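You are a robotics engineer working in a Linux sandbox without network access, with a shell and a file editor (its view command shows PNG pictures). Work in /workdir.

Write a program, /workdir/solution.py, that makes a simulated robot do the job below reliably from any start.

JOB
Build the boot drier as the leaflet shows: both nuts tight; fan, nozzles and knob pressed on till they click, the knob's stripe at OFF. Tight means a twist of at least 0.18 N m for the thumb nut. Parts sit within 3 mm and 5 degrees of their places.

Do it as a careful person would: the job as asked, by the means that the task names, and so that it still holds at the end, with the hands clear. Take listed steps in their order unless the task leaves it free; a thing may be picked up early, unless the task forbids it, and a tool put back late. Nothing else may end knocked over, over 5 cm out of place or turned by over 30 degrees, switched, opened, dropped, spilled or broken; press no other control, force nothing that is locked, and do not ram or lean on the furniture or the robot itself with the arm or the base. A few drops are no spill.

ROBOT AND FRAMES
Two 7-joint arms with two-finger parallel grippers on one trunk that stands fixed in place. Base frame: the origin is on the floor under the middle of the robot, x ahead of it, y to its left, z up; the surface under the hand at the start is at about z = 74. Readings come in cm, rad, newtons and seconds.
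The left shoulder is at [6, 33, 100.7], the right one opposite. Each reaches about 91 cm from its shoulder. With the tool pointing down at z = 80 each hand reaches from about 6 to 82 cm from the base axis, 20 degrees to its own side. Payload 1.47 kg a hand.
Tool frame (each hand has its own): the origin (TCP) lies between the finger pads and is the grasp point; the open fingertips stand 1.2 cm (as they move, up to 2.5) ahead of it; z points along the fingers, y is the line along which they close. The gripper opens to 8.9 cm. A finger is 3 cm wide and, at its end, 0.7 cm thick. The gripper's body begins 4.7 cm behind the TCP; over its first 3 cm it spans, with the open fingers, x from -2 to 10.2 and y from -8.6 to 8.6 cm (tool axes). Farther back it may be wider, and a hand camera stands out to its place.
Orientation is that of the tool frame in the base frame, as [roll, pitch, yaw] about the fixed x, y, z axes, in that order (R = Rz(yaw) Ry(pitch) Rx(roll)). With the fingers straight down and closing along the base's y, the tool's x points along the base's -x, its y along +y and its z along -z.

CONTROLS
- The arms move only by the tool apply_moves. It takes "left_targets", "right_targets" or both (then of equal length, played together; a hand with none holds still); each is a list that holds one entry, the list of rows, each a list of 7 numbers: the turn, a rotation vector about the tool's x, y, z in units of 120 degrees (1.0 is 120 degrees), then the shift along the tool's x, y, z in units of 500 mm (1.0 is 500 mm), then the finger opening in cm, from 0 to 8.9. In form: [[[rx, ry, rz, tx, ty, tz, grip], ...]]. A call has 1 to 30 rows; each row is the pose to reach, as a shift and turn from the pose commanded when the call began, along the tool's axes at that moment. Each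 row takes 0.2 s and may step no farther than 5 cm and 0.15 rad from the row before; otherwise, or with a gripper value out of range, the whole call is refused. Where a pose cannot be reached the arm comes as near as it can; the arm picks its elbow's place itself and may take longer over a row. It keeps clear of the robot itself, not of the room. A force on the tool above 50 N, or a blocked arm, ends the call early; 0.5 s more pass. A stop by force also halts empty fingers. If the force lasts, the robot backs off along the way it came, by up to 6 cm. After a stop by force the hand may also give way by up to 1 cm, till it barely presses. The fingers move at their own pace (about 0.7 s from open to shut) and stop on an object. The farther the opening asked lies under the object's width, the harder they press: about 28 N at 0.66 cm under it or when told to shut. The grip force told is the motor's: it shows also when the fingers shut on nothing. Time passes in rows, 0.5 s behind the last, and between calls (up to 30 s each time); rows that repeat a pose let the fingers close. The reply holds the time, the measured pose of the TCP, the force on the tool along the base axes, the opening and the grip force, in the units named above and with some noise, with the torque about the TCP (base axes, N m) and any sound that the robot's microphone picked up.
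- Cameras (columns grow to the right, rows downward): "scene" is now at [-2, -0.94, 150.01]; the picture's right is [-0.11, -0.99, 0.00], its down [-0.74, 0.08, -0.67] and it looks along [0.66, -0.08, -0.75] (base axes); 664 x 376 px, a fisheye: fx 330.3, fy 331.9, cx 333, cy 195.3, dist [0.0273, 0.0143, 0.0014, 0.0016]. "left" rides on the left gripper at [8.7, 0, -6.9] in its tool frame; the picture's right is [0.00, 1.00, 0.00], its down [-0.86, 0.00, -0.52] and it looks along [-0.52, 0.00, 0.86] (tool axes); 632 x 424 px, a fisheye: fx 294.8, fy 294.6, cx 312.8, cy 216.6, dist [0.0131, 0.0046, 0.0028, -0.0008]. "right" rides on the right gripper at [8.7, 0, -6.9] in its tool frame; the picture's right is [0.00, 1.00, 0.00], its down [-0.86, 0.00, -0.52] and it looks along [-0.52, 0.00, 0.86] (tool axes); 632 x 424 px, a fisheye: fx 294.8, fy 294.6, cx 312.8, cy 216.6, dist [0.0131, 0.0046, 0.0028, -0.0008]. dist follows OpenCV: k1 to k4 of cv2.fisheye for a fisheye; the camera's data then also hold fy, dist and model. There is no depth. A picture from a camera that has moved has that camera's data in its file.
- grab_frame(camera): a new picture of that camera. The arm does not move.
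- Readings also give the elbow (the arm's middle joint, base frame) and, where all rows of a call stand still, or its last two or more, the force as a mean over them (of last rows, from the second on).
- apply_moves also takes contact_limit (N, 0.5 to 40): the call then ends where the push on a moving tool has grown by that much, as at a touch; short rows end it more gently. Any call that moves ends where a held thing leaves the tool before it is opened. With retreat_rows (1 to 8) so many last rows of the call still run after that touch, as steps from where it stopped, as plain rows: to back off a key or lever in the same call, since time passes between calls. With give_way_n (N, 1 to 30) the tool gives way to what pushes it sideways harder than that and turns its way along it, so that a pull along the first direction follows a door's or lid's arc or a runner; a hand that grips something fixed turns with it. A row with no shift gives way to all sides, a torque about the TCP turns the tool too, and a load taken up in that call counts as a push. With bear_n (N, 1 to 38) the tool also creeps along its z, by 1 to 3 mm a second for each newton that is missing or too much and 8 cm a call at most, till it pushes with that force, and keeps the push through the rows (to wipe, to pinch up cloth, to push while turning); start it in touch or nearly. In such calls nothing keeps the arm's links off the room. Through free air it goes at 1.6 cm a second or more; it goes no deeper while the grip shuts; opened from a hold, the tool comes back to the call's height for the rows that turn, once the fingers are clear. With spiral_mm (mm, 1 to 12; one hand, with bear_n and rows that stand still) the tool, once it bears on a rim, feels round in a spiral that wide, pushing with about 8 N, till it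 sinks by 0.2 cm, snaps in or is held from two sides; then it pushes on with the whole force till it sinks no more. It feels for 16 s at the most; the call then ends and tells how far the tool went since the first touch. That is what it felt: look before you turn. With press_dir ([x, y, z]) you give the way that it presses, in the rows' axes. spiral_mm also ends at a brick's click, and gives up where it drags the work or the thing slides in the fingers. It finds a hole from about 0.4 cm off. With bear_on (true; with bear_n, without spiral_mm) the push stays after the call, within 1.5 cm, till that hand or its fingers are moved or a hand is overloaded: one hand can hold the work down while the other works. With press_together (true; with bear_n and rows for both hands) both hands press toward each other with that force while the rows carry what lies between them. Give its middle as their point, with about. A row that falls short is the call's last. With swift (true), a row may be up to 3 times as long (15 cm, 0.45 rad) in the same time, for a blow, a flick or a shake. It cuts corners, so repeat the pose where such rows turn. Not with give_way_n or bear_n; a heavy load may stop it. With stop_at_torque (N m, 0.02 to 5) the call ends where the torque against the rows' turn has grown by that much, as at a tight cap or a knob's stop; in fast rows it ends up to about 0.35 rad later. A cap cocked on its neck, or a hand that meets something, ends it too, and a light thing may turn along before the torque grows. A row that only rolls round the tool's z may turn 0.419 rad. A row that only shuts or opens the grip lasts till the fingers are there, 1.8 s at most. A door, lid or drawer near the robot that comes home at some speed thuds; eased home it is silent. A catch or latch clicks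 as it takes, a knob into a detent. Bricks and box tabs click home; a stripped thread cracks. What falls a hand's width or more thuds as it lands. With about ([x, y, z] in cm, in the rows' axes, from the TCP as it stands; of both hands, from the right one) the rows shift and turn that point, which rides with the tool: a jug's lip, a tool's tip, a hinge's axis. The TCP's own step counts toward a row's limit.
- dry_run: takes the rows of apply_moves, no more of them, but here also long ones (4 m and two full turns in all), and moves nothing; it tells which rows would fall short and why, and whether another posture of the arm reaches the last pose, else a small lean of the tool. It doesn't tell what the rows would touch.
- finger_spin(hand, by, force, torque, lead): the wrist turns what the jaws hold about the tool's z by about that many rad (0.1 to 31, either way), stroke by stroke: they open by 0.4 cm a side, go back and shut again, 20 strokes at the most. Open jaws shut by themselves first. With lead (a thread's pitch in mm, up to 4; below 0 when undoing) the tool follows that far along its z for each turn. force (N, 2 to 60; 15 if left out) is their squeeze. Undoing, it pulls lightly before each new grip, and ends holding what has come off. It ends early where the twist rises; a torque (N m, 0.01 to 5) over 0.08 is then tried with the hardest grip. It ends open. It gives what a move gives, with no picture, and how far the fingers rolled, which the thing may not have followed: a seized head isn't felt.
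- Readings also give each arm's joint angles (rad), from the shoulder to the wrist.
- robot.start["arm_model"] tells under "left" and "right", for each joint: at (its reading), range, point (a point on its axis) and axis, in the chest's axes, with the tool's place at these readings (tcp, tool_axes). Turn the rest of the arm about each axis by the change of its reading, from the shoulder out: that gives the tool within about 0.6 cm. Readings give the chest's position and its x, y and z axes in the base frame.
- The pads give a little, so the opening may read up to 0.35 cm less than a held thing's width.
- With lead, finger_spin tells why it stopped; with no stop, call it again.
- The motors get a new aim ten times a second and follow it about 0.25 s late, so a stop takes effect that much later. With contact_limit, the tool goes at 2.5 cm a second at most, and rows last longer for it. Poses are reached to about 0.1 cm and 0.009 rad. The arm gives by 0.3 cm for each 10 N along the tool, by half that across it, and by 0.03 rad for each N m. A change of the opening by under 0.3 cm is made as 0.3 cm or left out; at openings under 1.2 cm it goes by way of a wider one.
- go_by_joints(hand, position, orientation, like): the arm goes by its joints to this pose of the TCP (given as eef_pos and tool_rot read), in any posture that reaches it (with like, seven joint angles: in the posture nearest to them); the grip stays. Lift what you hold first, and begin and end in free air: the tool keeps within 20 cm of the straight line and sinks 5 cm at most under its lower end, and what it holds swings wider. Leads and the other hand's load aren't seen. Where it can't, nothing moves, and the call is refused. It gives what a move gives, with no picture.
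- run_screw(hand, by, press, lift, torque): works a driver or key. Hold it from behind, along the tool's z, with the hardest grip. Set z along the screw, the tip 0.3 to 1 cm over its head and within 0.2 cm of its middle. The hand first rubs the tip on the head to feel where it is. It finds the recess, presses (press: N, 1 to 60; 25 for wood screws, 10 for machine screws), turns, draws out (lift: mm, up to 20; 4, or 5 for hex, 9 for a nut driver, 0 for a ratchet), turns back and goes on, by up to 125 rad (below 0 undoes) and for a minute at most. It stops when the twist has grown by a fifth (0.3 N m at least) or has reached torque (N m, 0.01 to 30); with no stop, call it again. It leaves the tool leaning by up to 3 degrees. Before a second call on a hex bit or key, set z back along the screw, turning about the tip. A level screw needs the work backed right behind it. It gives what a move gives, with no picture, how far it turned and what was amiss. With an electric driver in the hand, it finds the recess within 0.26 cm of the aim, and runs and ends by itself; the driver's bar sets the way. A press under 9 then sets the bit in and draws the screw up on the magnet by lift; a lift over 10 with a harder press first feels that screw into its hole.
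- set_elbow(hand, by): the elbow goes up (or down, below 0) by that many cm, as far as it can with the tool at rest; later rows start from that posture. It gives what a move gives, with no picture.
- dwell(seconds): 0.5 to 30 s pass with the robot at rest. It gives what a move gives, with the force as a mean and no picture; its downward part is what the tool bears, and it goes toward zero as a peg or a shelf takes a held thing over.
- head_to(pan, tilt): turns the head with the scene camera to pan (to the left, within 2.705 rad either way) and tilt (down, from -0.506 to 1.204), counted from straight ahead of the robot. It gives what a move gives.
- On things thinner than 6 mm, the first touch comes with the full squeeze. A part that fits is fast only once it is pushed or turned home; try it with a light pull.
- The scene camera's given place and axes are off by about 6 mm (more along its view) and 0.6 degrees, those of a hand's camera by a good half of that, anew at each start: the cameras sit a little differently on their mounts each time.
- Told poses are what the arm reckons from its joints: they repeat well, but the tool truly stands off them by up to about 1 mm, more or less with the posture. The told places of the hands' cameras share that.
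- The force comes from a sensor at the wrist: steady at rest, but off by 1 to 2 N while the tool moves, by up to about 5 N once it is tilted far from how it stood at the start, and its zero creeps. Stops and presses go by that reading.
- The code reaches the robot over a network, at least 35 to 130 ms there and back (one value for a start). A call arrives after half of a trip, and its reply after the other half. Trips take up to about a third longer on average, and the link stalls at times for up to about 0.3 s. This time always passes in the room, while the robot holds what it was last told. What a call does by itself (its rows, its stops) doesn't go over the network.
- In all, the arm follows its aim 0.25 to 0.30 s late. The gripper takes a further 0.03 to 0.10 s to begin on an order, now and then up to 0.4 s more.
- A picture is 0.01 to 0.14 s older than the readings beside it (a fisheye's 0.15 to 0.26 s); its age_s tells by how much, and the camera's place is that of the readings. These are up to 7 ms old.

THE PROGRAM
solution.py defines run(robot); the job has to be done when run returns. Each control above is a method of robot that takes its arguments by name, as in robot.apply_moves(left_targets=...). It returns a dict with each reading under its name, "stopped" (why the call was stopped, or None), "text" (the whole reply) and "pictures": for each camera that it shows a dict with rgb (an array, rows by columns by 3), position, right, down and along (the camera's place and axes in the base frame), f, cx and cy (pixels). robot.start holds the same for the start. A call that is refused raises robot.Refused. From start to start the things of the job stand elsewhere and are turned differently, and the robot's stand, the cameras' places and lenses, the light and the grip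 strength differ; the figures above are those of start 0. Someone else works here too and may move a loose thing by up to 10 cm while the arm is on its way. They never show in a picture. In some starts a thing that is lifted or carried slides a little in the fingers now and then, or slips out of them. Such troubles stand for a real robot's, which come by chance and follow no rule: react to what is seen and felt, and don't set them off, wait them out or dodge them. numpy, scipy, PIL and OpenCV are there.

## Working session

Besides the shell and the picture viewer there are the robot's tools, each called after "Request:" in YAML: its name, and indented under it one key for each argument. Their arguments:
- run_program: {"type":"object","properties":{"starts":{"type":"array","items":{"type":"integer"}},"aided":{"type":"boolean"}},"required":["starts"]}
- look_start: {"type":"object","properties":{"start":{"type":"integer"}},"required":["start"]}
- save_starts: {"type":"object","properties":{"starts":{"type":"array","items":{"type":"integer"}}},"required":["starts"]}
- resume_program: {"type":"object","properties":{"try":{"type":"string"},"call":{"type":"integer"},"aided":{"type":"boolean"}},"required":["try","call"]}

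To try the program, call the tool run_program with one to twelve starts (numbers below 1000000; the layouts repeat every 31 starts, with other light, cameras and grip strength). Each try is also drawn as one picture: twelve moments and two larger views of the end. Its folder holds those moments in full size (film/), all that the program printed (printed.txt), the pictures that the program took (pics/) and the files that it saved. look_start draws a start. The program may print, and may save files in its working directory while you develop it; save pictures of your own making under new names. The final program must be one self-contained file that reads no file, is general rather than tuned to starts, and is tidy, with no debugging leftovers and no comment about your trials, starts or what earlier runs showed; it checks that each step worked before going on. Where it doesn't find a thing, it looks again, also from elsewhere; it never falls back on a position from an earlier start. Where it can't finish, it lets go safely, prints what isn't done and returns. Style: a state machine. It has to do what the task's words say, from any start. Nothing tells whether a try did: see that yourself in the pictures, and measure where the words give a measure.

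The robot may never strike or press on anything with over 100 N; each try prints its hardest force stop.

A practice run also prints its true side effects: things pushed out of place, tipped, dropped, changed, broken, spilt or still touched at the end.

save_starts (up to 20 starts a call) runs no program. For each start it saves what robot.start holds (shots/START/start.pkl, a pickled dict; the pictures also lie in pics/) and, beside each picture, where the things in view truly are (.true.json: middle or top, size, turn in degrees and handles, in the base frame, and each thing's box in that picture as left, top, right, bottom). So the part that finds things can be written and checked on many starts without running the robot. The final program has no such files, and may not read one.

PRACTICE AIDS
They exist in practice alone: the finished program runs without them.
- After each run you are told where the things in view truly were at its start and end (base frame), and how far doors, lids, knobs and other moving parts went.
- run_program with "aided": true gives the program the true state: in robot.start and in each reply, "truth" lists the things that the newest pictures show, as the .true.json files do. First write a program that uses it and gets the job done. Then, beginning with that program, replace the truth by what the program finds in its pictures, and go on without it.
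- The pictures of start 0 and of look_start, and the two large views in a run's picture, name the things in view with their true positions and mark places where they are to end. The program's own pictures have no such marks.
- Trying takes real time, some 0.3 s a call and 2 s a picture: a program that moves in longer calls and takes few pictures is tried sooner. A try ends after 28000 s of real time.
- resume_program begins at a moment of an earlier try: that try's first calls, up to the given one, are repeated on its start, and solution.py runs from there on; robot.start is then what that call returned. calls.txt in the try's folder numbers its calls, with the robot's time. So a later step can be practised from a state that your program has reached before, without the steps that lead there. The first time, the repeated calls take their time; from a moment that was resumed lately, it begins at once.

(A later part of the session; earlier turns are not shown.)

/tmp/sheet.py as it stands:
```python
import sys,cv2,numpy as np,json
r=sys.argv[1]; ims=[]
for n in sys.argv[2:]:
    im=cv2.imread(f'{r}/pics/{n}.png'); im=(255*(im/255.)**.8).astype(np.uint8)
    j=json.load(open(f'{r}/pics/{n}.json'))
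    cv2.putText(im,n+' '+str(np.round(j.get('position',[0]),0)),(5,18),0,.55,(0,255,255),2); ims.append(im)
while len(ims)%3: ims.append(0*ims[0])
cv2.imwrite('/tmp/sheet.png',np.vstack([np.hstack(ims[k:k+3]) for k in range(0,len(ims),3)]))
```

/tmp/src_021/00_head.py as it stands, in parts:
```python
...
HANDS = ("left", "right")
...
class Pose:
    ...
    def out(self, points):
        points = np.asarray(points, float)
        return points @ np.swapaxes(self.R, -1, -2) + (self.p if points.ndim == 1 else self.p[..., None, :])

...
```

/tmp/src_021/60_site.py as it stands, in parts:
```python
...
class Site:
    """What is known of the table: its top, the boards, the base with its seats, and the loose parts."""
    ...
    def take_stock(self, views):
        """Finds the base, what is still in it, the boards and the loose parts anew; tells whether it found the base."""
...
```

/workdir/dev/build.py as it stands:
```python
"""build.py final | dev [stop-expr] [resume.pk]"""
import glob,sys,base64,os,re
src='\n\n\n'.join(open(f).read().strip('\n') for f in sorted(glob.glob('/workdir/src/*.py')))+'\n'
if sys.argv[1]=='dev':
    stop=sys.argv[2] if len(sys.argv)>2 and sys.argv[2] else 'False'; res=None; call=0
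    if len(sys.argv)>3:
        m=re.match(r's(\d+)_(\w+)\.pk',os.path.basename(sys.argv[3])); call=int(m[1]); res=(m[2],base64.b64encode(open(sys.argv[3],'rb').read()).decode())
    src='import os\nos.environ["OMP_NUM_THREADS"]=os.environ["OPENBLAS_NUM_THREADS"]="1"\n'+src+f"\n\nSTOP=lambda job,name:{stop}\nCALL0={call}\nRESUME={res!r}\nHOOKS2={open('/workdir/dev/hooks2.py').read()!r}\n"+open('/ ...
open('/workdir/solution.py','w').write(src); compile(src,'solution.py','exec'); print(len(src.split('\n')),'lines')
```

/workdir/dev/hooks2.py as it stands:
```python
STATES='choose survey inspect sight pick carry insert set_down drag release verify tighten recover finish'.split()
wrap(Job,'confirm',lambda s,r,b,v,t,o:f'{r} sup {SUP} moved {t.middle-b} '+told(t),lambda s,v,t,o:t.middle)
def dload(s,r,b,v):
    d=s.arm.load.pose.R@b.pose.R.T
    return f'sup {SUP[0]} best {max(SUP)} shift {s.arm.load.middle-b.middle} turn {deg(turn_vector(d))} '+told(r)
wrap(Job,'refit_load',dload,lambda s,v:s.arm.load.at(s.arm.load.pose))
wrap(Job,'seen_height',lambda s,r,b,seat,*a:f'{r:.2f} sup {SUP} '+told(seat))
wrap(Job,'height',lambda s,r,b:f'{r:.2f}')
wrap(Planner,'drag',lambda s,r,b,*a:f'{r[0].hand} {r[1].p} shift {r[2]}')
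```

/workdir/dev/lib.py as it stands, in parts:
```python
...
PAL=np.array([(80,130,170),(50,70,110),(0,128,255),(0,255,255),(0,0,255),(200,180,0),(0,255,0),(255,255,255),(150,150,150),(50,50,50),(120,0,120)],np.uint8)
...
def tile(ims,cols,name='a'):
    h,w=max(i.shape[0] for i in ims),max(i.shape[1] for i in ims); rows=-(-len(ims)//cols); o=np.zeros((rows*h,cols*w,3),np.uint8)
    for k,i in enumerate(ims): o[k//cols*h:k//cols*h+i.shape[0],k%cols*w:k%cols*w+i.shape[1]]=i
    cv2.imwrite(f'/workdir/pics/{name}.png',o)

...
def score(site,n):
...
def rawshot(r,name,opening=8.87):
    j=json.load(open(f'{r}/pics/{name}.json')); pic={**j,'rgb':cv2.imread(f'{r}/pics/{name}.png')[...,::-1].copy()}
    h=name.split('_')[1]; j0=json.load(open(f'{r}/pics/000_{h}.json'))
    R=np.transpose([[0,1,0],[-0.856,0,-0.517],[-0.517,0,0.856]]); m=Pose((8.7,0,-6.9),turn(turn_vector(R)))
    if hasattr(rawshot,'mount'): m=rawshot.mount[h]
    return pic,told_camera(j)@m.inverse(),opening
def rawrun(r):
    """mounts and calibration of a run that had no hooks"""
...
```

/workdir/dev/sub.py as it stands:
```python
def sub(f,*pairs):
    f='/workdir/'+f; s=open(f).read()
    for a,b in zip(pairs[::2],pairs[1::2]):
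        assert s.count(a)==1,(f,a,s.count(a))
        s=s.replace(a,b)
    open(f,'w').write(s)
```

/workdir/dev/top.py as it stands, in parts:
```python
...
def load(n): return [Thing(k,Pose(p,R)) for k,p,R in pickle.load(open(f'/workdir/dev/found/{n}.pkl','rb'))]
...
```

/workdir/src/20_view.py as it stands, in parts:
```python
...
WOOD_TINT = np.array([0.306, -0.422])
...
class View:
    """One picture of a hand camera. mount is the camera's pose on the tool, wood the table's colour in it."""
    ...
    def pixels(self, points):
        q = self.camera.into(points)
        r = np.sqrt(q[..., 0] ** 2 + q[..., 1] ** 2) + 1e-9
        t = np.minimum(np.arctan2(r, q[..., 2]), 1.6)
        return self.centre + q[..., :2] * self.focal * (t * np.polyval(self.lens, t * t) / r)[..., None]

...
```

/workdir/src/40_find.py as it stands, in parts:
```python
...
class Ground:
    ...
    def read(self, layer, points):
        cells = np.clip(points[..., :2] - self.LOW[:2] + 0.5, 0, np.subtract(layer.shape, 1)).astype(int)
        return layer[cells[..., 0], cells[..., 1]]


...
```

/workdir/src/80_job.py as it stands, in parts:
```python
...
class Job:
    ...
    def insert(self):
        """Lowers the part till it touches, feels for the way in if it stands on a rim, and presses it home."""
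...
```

View /workdir/pics/a.png

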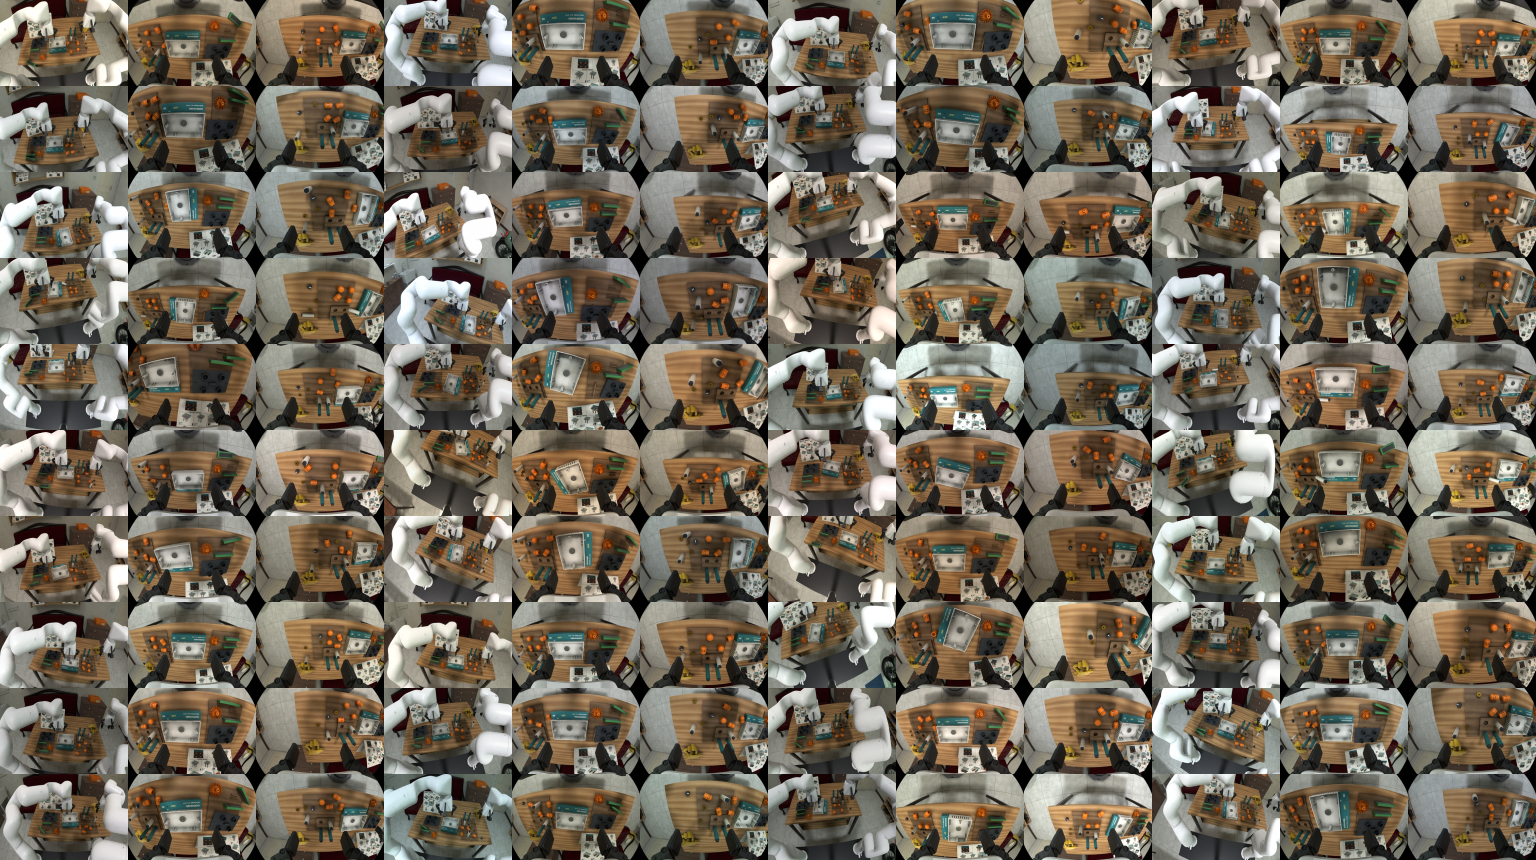

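View /workdir/pics/b.png

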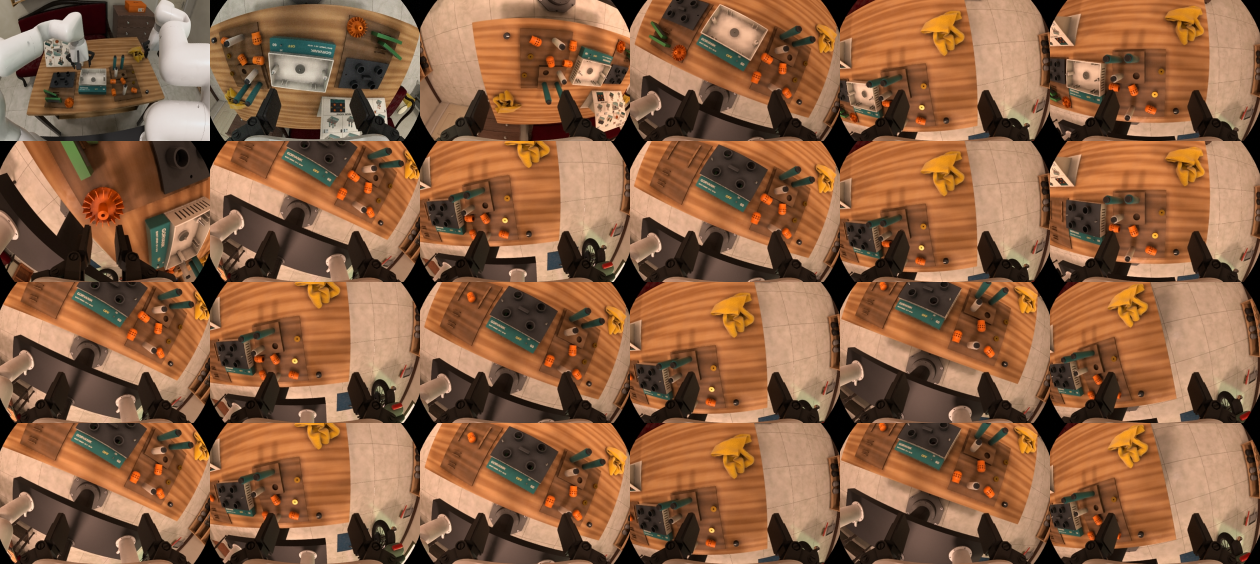

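```bash
cd /workdir; cat > /tmp/a.py <<'E'
exec(open('/workdir/dev/lib.py').read())
def pics_of(r):
    names=[f for f in sorted(glob.glob(r+'/pics/*.png'),key=lambda f:int(os.path.basename(f).split('_')[0]))][3:15]
    return {h:np.array([cv2.imread(f)[...,::-1] for f in names if h in os.path.basename(f)]) for h in HANDS}
def old(pixels):
    spots = pixels[:, ::4, ::4].reshape(-1, 3) + 2.0
    tint = np.log(spots[:, ::2] / spots[:, 1:2])
    centre = WOOD_TINT
    for reach in (0.2, 0.12, 0.08, 0.08):
        wooden = (np.abs(tint - centre).max(1) < reach) & (spots[:, 1] > 40) & (spots[:, 0] < 245)
        centre = np.median(tint[wooden], 0)
    return np.r_[centre,np.median(spots[wooden, 1])]
def new(pixels):
    spots = pixels[:, ::4, ::4].reshape(-1, 3) + 2.0
    spots = spots[(spots[:, 1] > 40) & (spots[:, 0] < 245)]
    tint = np.log(spots[:, ::2] / spots[:, 1:2])
    warmth = tint[:,0]-tint[:,1]
    wooden = warmth > np.percentile(warmth, 65)
    for reach in (0.12, 0.08, 0.08):
        wooden = np.abs(tint - np.median(tint[wooden], 0)).max(1) < reach
    c=np.median(tint[wooden],0); w=c[0]-c[1]
    return np.r_[c,np.median(spots[wooden, 1])],np.mean(warmth<w-.25),np.mean(warmth>w+.25)
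D=[];Q=[]
for r in sorted(glob.glob('/workdir/runs/0[012]*')):
    if int(os.path.basename(r)[:3])<8: continue
    S=pics_of(r)
    if any(len(S[h])!=6 for h in HANDS): continue
    for h in HANDS:
        o=old(S[h]); n,lo,hi=new(S[h]); Q.append((lo,hi))
        if np.abs(n-o)[:2].max()>.015 or abs(n[2]-o[2])>3: print(r,h,o,n)
        else: D.append(n-o)
        for g in [(1.4,1,.7),(.7,1,1.4),(1,1.3,1),(1.2,.85,1.2),(1.7,1.7,1.7),(.55,.55,.55)]:
            m=new(np.uint8(np.clip(S[h][:,::1]*np.array(g),0,255)))[0]; e=m-np.r_[np.log(g[0]/g[1])+n[0],np.log(g[2]/g[1])+n[1],n[2]*g[1]]
            if np.abs(e[:2]).max()>.05 or abs(e[2])/m[2]>.15: print('  ',r,h,g,e)
print(np.mean(D,0),np.abs(D).max(0),np.min(Q,0),np.max(Q,0))
E
python3 /tmp/a.py | tail -60
```

```text
   /workdir/runs/016_start9 left (1.4, 1, 0.7) [  0.    -0.01 -17.  ]
   /workdir/runs/016_start9 left (1.7, 1.7, 1.7) [ -0.03   0.08 -64.5 ]
/workdir/runs/016_start9 right [  0.27  -0.36 153.  ] [  0.3   -0.43 158.  ]
   /workdir/runs/016_start9 right (1.4, 1, 0.7) [ -0.04   0.08 -44.  ]
   /workdir/runs/016_start9 right (1.2, 0.85, 1.2) [ -0.04   0.08 -21.3 ]
   /workdir/runs/016_start9 right (1.7, 1.7, 1.7) [  -0.22    0.29 -163.6 ]
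   /workdir/runs/018_start15 right (1.7, 1.7, 1.7) [  0.01  -0.01 -26.1 ]
   /workdir/runs/018_start19 right (1.7, 1.7, 1.7) [  0.01  -0.02 -21.8 ]
   /workdir/runs/018_start20 right (1.7, 1.7, 1.7) [  0.01  -0.   -39.3 ]
   /workdir/runs/018_start8 right (1.7, 1.7, 1.7) [  0.    -0.01 -27.4 ]
   /workdir/runs/019_start10 right (1.7, 1.7, 1.7) [  0.01  -0.03 -25.3 ]
   /workdir/runs/019_start11 left (1.7, 1.7, 1.7) [  0.01  -0.02 -31.1 ]
   /workdir/runs/019_start13 left (1.7, 1.7, 1.7) [  0.01  -0.01 -37.7 ]
   /workdir/runs/019_start13 right (1.7, 1.7, 1.7) [  0.01  -0.01 -42.4 ]
   /workdir/runs/019_start14 left (1.7, 1.7, 1.7) [  0.02  -0.02 -34.5 ]
   /workdir/runs/019_start15 right (1.7, 1.7, 1.7) [  0.01  -0.02 -26.1 ]
   /workdir/runs/019_start16 left (1.7, 1.7, 1.7) [ -0.01   0.04 -62.9 ]
   /workdir/runs/019_start28 left (1.7, 1.7, 1.7) [ -0.01   0.05 -61.5 ]
   /workdir/runs/019_start28 right (1.7, 1.7, 1.7) [  0.01   0.01 -48.  ]
   /workdir/runs/019_start4 left (1.7, 1.7, 1.7) [  0.02  -0.02 -24.2 ]
   /workdir/runs/019_start6 left (1.7, 1.7, 1.7) [  0.01  -0.02 -27.  ]
   /workdir/runs/019_start6 right (1.7, 1.7, 1.7) [  0.01  -0.   -44.8 ]
   /workdir/runs/019_start8 right (1.7, 1.7, 1.7) [  0.    -0.01 -30.8 ]
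   /workdir/runs/020_start0 left (1.7, 1.7, 1.7) [  0.01  -0.03 -24.4 ]
   /workdir/runs/020_start1 left (1.7, 1.7, 1.7) [  0.02  -0.02 -24.3 ]
   /workdir/runs/020_start13 left (1.7, 1.7, 1.7) [  0.01  -0.01 -37.7 ]
   /workdir/runs/020_start13 right (1.7, 1.7, 1.7) [  0.01  -0.01 -42.4 ]
   /workdir/runs/020_start25 left (1.7, 1.7, 1.7) [  0.01  -0.02 -26.9 ]
   /workdir/runs/020_start26 left (1.7, 1.7, 1.7) [  0.02  -0.02 -31.  ]
   /workdir/runs/020_start26 right (1.7, 1.7, 1.7) [  0.01  -0.01 -27.4 ]
   /workdir/runs/021_start62 left (1.7, 1.7, 1.7) [  0.02  -0.02 -27.6 ]
   /workdir/runs/021_start63 right (1.7, 1.7, 1.7) [  0.01  -0.02 -31.  ]
   /workdir/runs/021_start64 left (1.7, 1.7, 1.7) [  0.02  -0.03 -45.8 ]
   /workdir/runs/021_start65 right (1.7, 1.7, 1.7) [  0.01  -0.02 -24.3 ]
   /workdir/runs/021_start66 left (1.7, 1.7, 1.7) [  0.02  -0.03 -39.3 ]
   /workdir/runs/021_start66 right (1.7, 1.7, 1.7) [  0.01  -0.02 -24.  ]
   /workdir/runs/021_start68 left (1.7, 1.7, 1.7) [  0.01  -0.02 -22.3 ]
   /workdir/runs/021_start69 right (1.7, 1.7, 1.7) [  0.01  -0.01 -34.3 ]
   /workdir/runs/021_start70 left (1.7, 1.7, 1.7) [  0.01  -0.   -33.7 ]
   /workdir/runs/021_start72 left (1.7, 1.7, 1.7) [  0.01  -0.02 -24.2 ]
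   /workdir/runs/021_start73 left (1.7, 1.7, 1.7) [  0.01  -0.02 -27.2 ]
   /workdir/runs/021_start73 right (1.7, 1.7, 1.7) [  0.02  -0.02 -25.5 ]
   /workdir/runs/024_start74 left (1.7, 1.7, 1.7) [  0.01  -0.01 -40.6 ]
   /workdir/runs/024_start75 right (1.7, 1.7, 1.7) [  0.01  -0.02 -24.4 ]
   /workdir/runs/024_start76 left (1.7, 1.7, 1.7) [  0.02  -0.02 -34.  ]
/workdir/runs/024_start76 right [  0.25  -0.22 153.  ] [  0.52  -0.59 105.  ]
   /workdir/runs/024_start76 right (1.4, 1, 0.7) [  0.01  -0.01 -14.  ]
   /workdir/runs/024_start76 right (1.7, 1.7, 1.7) [ -0.01   0.07 -61.5 ]
   /workdir/runs/024_start77 left (1.7, 1.7, 1.7) [  0.01  -0.   -39.3 ]
   /workdir/runs/024_start77 right (1.7, 1.7, 1.7) [  0.01  -0.01 -23.7 ]
   /workdir/runs/024_start78 right (1.7, 1.7, 1.7) [  0.01  -0.01 -39.3 ]
   /workdir/runs/024_start79 left (1.7, 1.7, 1.7) [  0.01  -0.02 -25.2 ]
   /workdir/runs/024_start80 left (1.7, 1.7, 1.7) [ -0.     0.03 -48.  ]
   /workdir/runs/024_start80 right (1.7, 1.7, 1.7) [  0.02  -0.01 -32.2 ]
   /workdir/runs/024_start82 right (1.7, 1.7, 1.7) [  0.01  -0.02 -25.8 ]
   /workdir/runs/024_start84 left (1.7, 1.7, 1.7) [  0.01  -0.02 -22.5 ]
   /workdir/runs/024_start85 left (1.4, 1, 0.7) [ -0.     0.04 -37.  ]
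   /workdir/runs/024_start85 left (1.7, 1.7, 1.7) [ -0.01   0.09 -86.7 ]
   /workdir/runs/024_start85 right (1.7, 1.7, 1.7) [ -0.     0.07 -73.  ]
[ 0. -0.  0.] [0. 0. 0.] [0.44 0.01] [0.68 0.04]
```

```bash
cd /workdir; cp solution.py /tmp/solution_024.py; rm -rf /tmp/src_024; cp -r src /tmp/src_024; cat dev/sub.py; grep -n "def calibrate" -A22 src/30_fit.py; grep -n "WOOD_TINT" src/*.py
```

```text
def sub(f,*pairs):
    f='/workdir/'+f; s=open(f).read()
    for a,b in zip(pairs[::2],pairs[1::2]):
        assert s.count(a)==1,(f,a,s.count(a))
        s=s.replace(a,b)
    open(f,'w').write(s)
70:def calibrate(shots):
71-    """A hand camera's true pose on the tool, from its open fingers' outline, and the table's colour in its pictures."""
72-    told = joined([tool.inverse() @ told_camera(picture) for picture, tool, _ in shots])
73-    mount = Pose(told.p.mean(0), Rotation.from_matrix(told.R.copy()).mean().as_matrix())
74-    pixels = np.array([picture["rgb"] for picture, _, _ in shots])
75-    spots = pixels[:, ::4, ::4].reshape(-1, 3) + 2.0
76-    tint = np.log(spots[:, ::2] / spots[:, 1:2])
77-    centre = WOOD_TINT
78-    for reach in (0.2, 0.12, 0.08, 0.08):
79-        wooden = (np.abs(tint - centre).max(1) < reach) & (spots[:, 1] > 40) & (spots[:, 0] < 245)
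80-        centre = np.median(tint[wooden], 0)
81-    wood = np.median(spots[wooden, 1]) * np.exp([centre[0], 0, centre[1]])
82-    view = View({**shots[0][0], "rgb": np.median(pixels, 0)}, Pose(), WIDE, mount, wood)
83-    view.blinds = []
84-    fingers = Thing("fingers", Pose(), FingerOutline(np.mean([opening for _, _, opening in shots]), mount.p))
85-    view.smooth /= 6
86-    support = fit([view], fingers, [0.22, 0.22, 0.42, 0.004, 0.004, 0.004], (), (14, 10, 7, 5, 3, 2, 1, 0.7), mount.R)
87-    return (fingers.pose.inverse() @ mount if support > 0.4 else mount), wood
88-
89-
src/20_view.py:3:# log(R/G) and log(B/G) of each paint, from glare to shade, in a light that gives the table's wood WOOD_TINT.
src/20_view.py:4:WOOD_TINT = np.array([0.306, -0.422])
src/20_view.py:44:        tint = np.clip((shade[..., ::2] - shade[..., 1:2] + WOOD_TINT) * 50 + 128.5, 0, 255).astype(np.uint8)
src/30_fit.py:77:    centre = WOOD_TINT
```

```bash
cd /workdir; cat > /tmp/e.py <<'E'
exec(open('/workdir/dev/sub.py').read())
sub('src/30_fit.py','''def calibrate(shots):''','''def wood_colour(pixels):
    """The table's colour in pictures that look down on it: whatever the cast, it is the warmest that fills much."""
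    spots = pixels[:, ::4, ::4].reshape(-1, 3) + 2.0
    spots = spots[(spots[:, 1] > 40) & (spots[:, 0] < 245)]
    tint, warmth = np.log(spots[:, ::2] / spots[:, 1:2]), spots[:, 0] / spots[:, 2]
    wooden = warmth > np.percentile(warmth, 70)
    for reach in (0.12, 0.08, 0.08):
        wooden = np.abs(tint - np.median(tint[wooden], 0)).max(1) < reach
    return np.median(spots[wooden, 1]) * np.exp(np.insert(np.median(tint[wooden], 0), 1, 0))


def calibrate(shots):''','''    spots = pixels[:, ::4, ::4].reshape(-1, 3) + 2.0
    tint = np.log(spots[:, ::2] / spots[:, 1:2])
    centre = WOOD_TINT
    for reach in (0.2, 0.12, 0.08, 0.08):
        wooden = (np.abs(tint - centre).max(1) < reach) & (spots[:, 1] > 40) & (spots[:, 0] < 245)
        centre = np.median(tint[wooden], 0)
    wood = np.median(spots[wooden, 1]) * np.exp([centre[0], 0, centre[1]])
''','''    wood = wood_colour(pixels)
''')
E
python3 /tmp/e.py
cat > /tmp/a.py <<'E'
exec(open('/workdir/dev/lib.py').read())
def shots_of(r):
    names=[os.path.basename(f)[:-4] for f in sorted(glob.glob(r+'/pics/*.png'),key=lambda f:int(os.path.basename(f).split('_')[0]))][3:15]
    return {h:[rawshot(r,x) for x in names if h in x] for h in HANDS}
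for a in sys.argv[1:]:
    r,names,view=rawrun(a); n=int(a.split('start')[1])
    V=[view(x) for x in names[:12]]
    tile([cv2.resize(PAL[v.paints],None,fx=.5,fy=.5,interpolation=cv2.INTER_NEAREST) for v in V[6:]],3,'b')
    site=Site(); print(a,site.take_stock(V),score(site,n),flush=True)
E
python3 /tmp/a.py 024_start76
```

```text
024_start76 True n=15 worst 0.41 
```

View /workdir/pics/b.png

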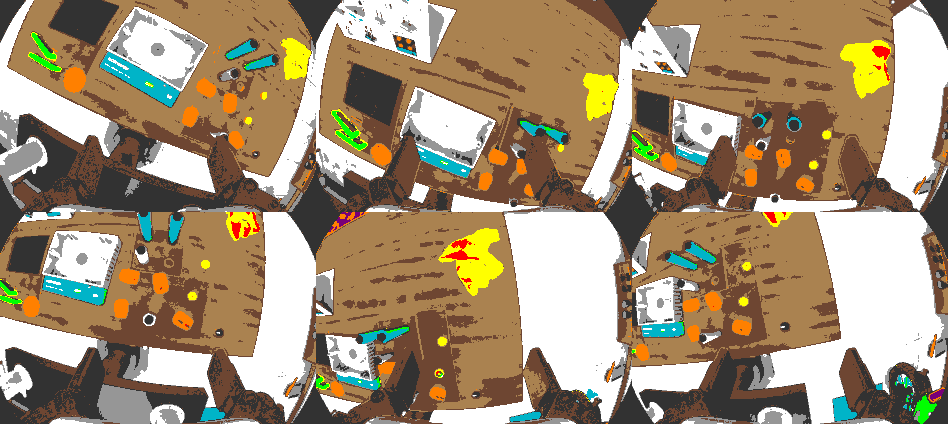

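```bash
cd /workdir; cat > /tmp/w.py <<'E'
exec(open('/workdir/dev/lib.py').read())
W=[]
for n in list(range(0,31))+list(range(1000,1040)):
    for h in HANDS:
        f=f'/workdir/shots/{n}/start.pkl'
        if not os.path.exists(f): continue
        rgb=pickle.load(open(f,'rb'))['pictures'][h]['rgb']; w=wood_colour(rgb[None])
        g=rgb[...,1].astype(np.float32); noise=1.48*np.median(np.abs(g-cv2.GaussianBlur(g,(0,0),1.5))[100:300,150:450])
        W.append((w[1],np.log(w[0]/w[1]),np.log(w[2]/w[1]),noise,n,h))
W.sort(); print([(round(w[0]),w[4],w[5][0]) for w in W[:5]+W[-8:]], np.median([w[0] for w in W]))
W.sort(key=lambda w:w[3]); print([(round(w[3],1),w[4],w[5][0]) for w in W[:3]+W[-6:]])
W.sort(key=lambda w:w[1]-w[2]); print([(round(w[1],2),round(w[2],2),w[4],w[5][0]) for w in W[:3]+W[-3:]])
E
python3 /tmp/w.py
cat > /tmp/s.py <<'E'
exec(open('/workdir/dev/lib.py').read())
rng=np.random.default_rng(0)
def spoil(rgb,how):
    x=rgb.astype(np.float32)
    if how=='blue': x*=(.78,1,1.25)
    if how=='green': x*=(.85,1.1,.85)
    if how=='magenta': x*=(1.15,.9,1.15)
    if how=='bright': x*=1.8
    if how=='dark': x=x*.5+rng.normal(size=x.shape)*2
    if how=='blur': x=cv2.GaussianBlur(x,(0,0),1.3)
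    if how=='grain': x=x+rng.normal(size=x.shape)*8
    return np.uint8(np.clip(x+.5,0,255))
for a in sys.argv[1:]:
    run,how,h=a.split(':'); r,names,view=rawrun(run); n=int(run.split('start')[1]); V=[]; dm=0
    for hand in HANDS:
        S=[rawshot(r,x) for x in names[:12] if hand in x]; m0=calibrate(S)[0]
        if hand[0]==h: S=[({**p,'rgb':spoil(p['rgb'],how)},t,o) for p,t,o in S]
        cal=calibrate(S); V+=[View(*s,*cal) for s in S]; dm=max(dm,np.linalg.norm(cal[0].out((0,0,14))-m0.out((0,0,14))))
    site=Site(); print(a,site.take_stock(V),f'mount {dm:.2f}',score(site,n),flush=True)
E
(python3 /tmp/s.py 021_start62:blue:r 021_start63:green:r 021_start64:magenta:r 021_start65:bright:r 021_start66:dark:r 021_start67:blur:r 021_start68:grain:r > /tmp/s1.txt 2>&1 &
python3 /tmp/s.py 021_start69:blue:l 021_start70:green:l 021_start71:magenta:l 021_start72:bright:l 021_start73:dark:l 021_start62:blur:l 021_start63:grain:l > /tmp/s2.txt 2>&1; wait); cat /tmp/s1.txt /tmp/s2.txt
```

```text
[(77, 1026, 'r'), (82, 22, 'l'), (82, 1013, 'l'), (83, 25, 'r'), (83, 19, 'l'), (118, 1034, 'l'), (120, 1038, 'l'), (123, 6, 'r'), (129, 1023, 'r'), (131, 9, 'l'), (135, 1018, 'l'), (144, 1038, 'r'), (158, 9, 'r')] 99.0
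[(np.float32(1.1), 1017, 'r'), (np.float32(1.2), 11, 'r'), (np.float32(1.3), 1039, 'r'), (np.float32(3.1), 1036, 'l'), (np.float32(3.1), 18, 'l'), (np.float32(3.2), 27, 'l'), (np.float32(3.3), 14, 'l'), (np.float32(3.4), 3, 'l'), (np.float32(3.4), 16, 'l')]
[(np.float64(0.16), np.float64(-0.32), 18, 'l'), (np.float64(0.21), np.float64(-0.33), 1005, 'l'), (np.float64(0.19), np.float64(-0.35), 1018, 'r'), (np.float64(0.34), np.float64(-0.5), 1026, 'r'), (np.float64(0.35), np.float64(-0.5), 1026, 'l'), (np.float64(0.35), np.float64(-0.5), 1021, 'l')]
021_start62:blue:r True mount 0.00 n=15 worst 0.44 short tube at [ 59.73 -14.96  78.57] err 0.36 tilt 119 vs 58; nut at [ 65.04 -44.26  75.39] err 0.24 tilt 113 vs 90
021_start63:green:r True mount 0.00 n=15 worst 0.43 short tube at [ 68.96 -48.53  79.1 ] err 0.46 tilt 0 vs 0
021_start64:magenta:r True mount 0.00 n=15 worst 0.42 
021_start65:bright:r True mount 0.01 n=15 worst 0.37 
021_start66:dark:r True mount 0.00 n=15 worst 0.28 
021_start67:blur:r True mount 0.01 n=15 worst 0.24 
021_start68:grain:r True mount 0.00 n=15 worst 0.41 
021_start69:blue:l True mount 0.00 n=15 worst 0.20 
021_start70:green:l True mount 0.00 n=15 worst 0.41 filter at [32.73 39.79 75.61] err 1.13 tilt 90 vs 90
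021_start71:magenta:l True mount 0.00 n=15 worst 0.38 
021_start72:bright:l True mount 0.00 n=15 worst 0.44 nozzle at [ 46.69 -22.98  76.7 ] err 0.46 tilt 90 vs 90; nut at [ 46.34 -42.39  75.65] err 0.48 tilt 0 vs 0; knob at [ 40.94 -37.01  75.91] err 0.54 tilt 0 vs 0
021_start73:dark:l True mount 0.00 n=15 worst 0.21 
021_start62:blur:l True mount 0.01 n=15 worst 0.43 nut at [ 65.03 -44.24  75.38] err 0.25 tilt 113 vs 90
021_start63:grain:l True mount 0.00 n=15 worst 0.43 short tube at [ 68.96 -48.53  79.1 ] err 0.46 tilt 0 vs 0
```

```bash
cd /workdir; for n in 74 75 77 78 79 80 81 82 83 84 85; do echo "== $n: $(wc -l < runs/024_start$n/calls.txt) calls"; cat runs/024_start$n/printed.txt; echo; done; cat dev/sheet.py; sed -n '95,175p' runs/024_start80/calls.txt | cut -c1-150
```

```text
== 74: 474 calls
The boot drier is built.

== 75: 533 calls
Snag in pick: the fingers missed the nut
The boot drier is built.

== 77: 551 calls
Snag in carry: the right arm stopped: stopped (right hand): the held thing left the tool; the commanded pose is now the measured one
The boot drier is built.

== 78: 483 calls
The boot drier is built.

== 79: 497 calls
Snag in carry: the right arm stopped: stopped in row 8 (right hand): the held thing left the tool; the commanded pose is now the measured one
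The boot drier is built.

== 80: 621 calls
Snag in insert: the filter doesn't go in
The boot drier is built.

== 81: 587 calls
Snag in carry: the right arm stopped: stopped in row 4 (right hand): the held thing left the tool; the commanded pose is now the measured one
Snag in carry: the right arm stopped: stopped in row 5 (right hand): the held thing left the tool; the commanded pose is now the measured one
The boot drier is built.

== 82: 481 calls
The boot drier is built.

== 83: 501 calls
The boot drier is built.

== 84: 497 calls
The boot drier is built.

== 85: 498 calls
The boot drier is built.

"""sheet.py run:call ... (calls that took a picture)"""
import sys,cv2,numpy as np,json,glob,os
ims=[]
for a in sys.argv[1:]:
    r,cs=a.split(':'); r=glob.glob('/workdir/runs/'+r)[0]
    calls=[int(l.split()[0]) for l in open(r+'/calls.txt') if 'grab_frame' in l]
    names=sorted(glob.glob(r+'/pics/*.png'),key=lambda f:int(os.path.basename(f).split('_')[0]))[3:]
    for c in cs.split(','):
        f=names[calls.index(int(c))]; im=cv2.imread(f); im=(255*(im/255.)**.8).astype(np.uint8); j=json.load(open(f[:-4]+'.json'))
        cv2.putText(im,r[-7:]+' '+c+' '+os.path.basename(f)[:-4]+' '+str(np.round(j['position'],0)),(5,18),0,.55,(0,255,255),2); ims.append(im)
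while len(ims)%3: ims.append(0*ims[0])
cv2.imwrite('/tmp/sheet.png',np.vstack([np.hstack(ims[k:k+3]) for k in range(0,len(ims),3)]))
95 193.8 s apply_moves
96 193.9 s grab_frame
97 196.1 s apply_moves
98 196.2 s grab_frame
99 198.0 s apply_moves
100 200.7 s apply_moves
101 207.1 s apply_moves
102 208.5 s apply_moves
103 210.1 s apply_moves
104 210.2 s grab_frame
105 214.1 s apply_moves
106 216.0 s go_by_joints
107 219.4 s go_by_joints
108 219.5 s grab_frame
109 222.7 s apply_moves
110 224.2 s apply_moves
111 226.2 s apply_moves
112 227.7 s apply_moves
113 233.9 s go_by_joints
114 237.2 s apply_moves
115 237.3 s grab_frame
116 240.5 s apply_moves
117 243.1 s apply_moves
118 244.1 s apply_moves
119 245.7 s apply_moves
120 247.1 s apply_moves
121 248.3 s apply_moves
122 254.2 s go_by_joints
123 256.6 s apply_moves
124 256.7 s grab_frame
125 259.7 s go_by_joints
126 259.8 s grab_frame
127 262.9 s go_by_joints
128 264.4 s go_by_joints
129 267.4 s go_by_joints
130 271.4 s apply_moves
131 271.5 s grab_frame
132 274.8 s apply_moves
133 275.8 s apply_moves
134 277.8 s apply_moves
135 279.8 s apply_moves
136 281.0 s apply_moves
137 282.1 s apply_moves
138 287.1 s go_by_joints
139 287.1 s grab_frame
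140 289.5 s apply_moves
141 289.6 s grab_frame
142 291.7 s apply_moves
143 293.8 s apply_moves
144 295.6 s apply_moves
145 296.6 s go_by_joints
146 296.6 s grab_frame
147 299.0 s apply_moves
148 299.1 s grab_frame
149 300.9 s apply_moves
150 303.4 s apply_moves
151 305.2 s apply_moves
152 306.2 s go_by_joints
153 306.2 s grab_frame
154 308.5 s apply_moves
155 308.6 s grab_frame
156 310.5 s apply_moves
157 312.5 s apply_moves
158 314.3 s apply_moves
159 315.2 s go_by_joints
160 315.3 s grab_frame
161 318.0 s apply_moves
162 318.1 s grab_frame
163 320.2 s apply_moves
164 322.7 s apply_moves
165 324.6 s apply_moves
166 325.6 s go_by_joints
167 325.7 s grab_frame
168 327.9 s apply_moves
169 328.0 s grab_frame
170 329.9 s apply_moves
171 332.4 s apply_moves
172 334.3 s apply_moves
173 335.4 s go_by_joints
174 335.5 s grab_frame
175 338.3 s apply_moves
```

```bash
cd /workdir; grep grab runs/024_start80/calls.txt | awk '$1>170 && $1<270 {printf "%s ", $1}'; python3 dev/sheet.py 024_start80:126,131,139,141,148,169,176,183,188 2>&1 | tail -1; python3 -c "
import cv2; im=cv2.imread('/tmp/sheet.png'); cv2.imwrite('/workdir/pics/a.png',cv2.resize(im,None,fx=.8,fy=.8,interpolation=cv2.INTER_AREA))"
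```

```text
174 176 181 183 191 198 200 202 204 206 208 211 213 215 217 219 221 224 226 229 236 238 243 245 250 252 258 261 263 265 269 ValueError: 188 is not in list
```

```bash
cd /workdir; python3 dev/sheet.py 024_start80:126,131,139,141,148,176,183,191,229 2>&1 | tail -1; python3 -c "
import cv2; im=cv2.imread('/tmp/sheet.png'); cv2.imwrite('/workdir/pics/a.png',cv2.resize(im,None,fx=.8,fy=.8,interpolation=cv2.INTER_AREA))"
```

```text
(no output)
```

View /workdir/pics/a.png

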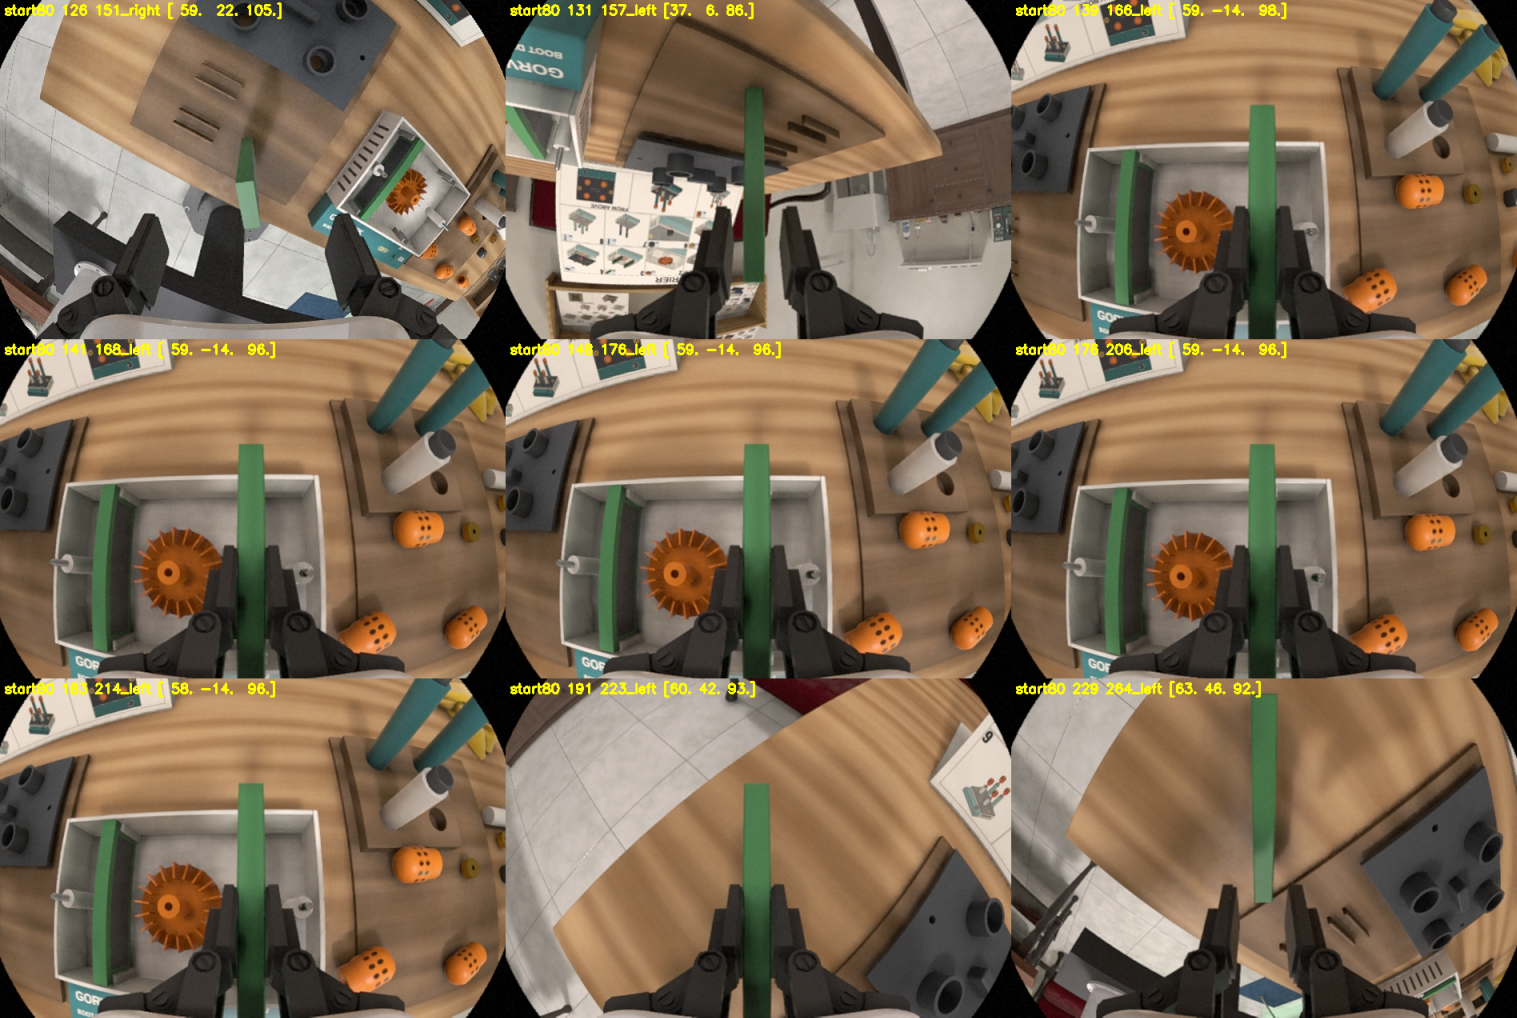

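```bash
cd /workdir; python3 dev/build.py final; diff /tmp/solution_024.py solution.py; awk 'length>120' solution.py | wc -l; python3 -m pyflakes solution.py 2>&1 | head
```

```text
1928 lines
561a562,572
> def wood_colour(pixels):
>     """The table's colour in pictures that look down on it: whatever the cast, it is the warmest that fills much."""
>     spots = pixels[:, ::4, ::4].reshape(-1, 3) + 2.0
>     spots = spots[(spots[:, 1] > 40) & (spots[:, 0] < 245)]
>     tint, warmth = np.log(spots[:, ::2] / spots[:, 1:2]), spots[:, 0] / spots[:, 2]
>     wooden = warmth > np.percentile(warmth, 70)
>     for reach in (0.12, 0.08, 0.08):
>         wooden = np.abs(tint - np.median(tint[wooden], 0)).max(1) < reach
>     return np.median(spots[wooden, 1]) * np.exp(np.insert(np.median(tint[wooden], 0), 1, 0))
> 
> 
567,573c578
<     spots = pixels[:, ::4, ::4].reshape(-1, 3) + 2.0
<     tint = np.log(spots[:, ::2] / spots[:, 1:2])
<     centre = WOOD_TINT
<     for reach in (0.2, 0.12, 0.08, 0.08):
<         wooden = (np.abs(tint - centre).max(1) < reach) & (spots[:, 1] > 40) & (spots[:, 0] < 245)
<         centre = np.median(tint[wooden], 0)
<     wood = np.median(spots[wooden, 1]) * np.exp([centre[0], 0, centre[1]])
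---
>     wood = wood_colour(pixels)
0
python3.13: No module named pyflakes
```

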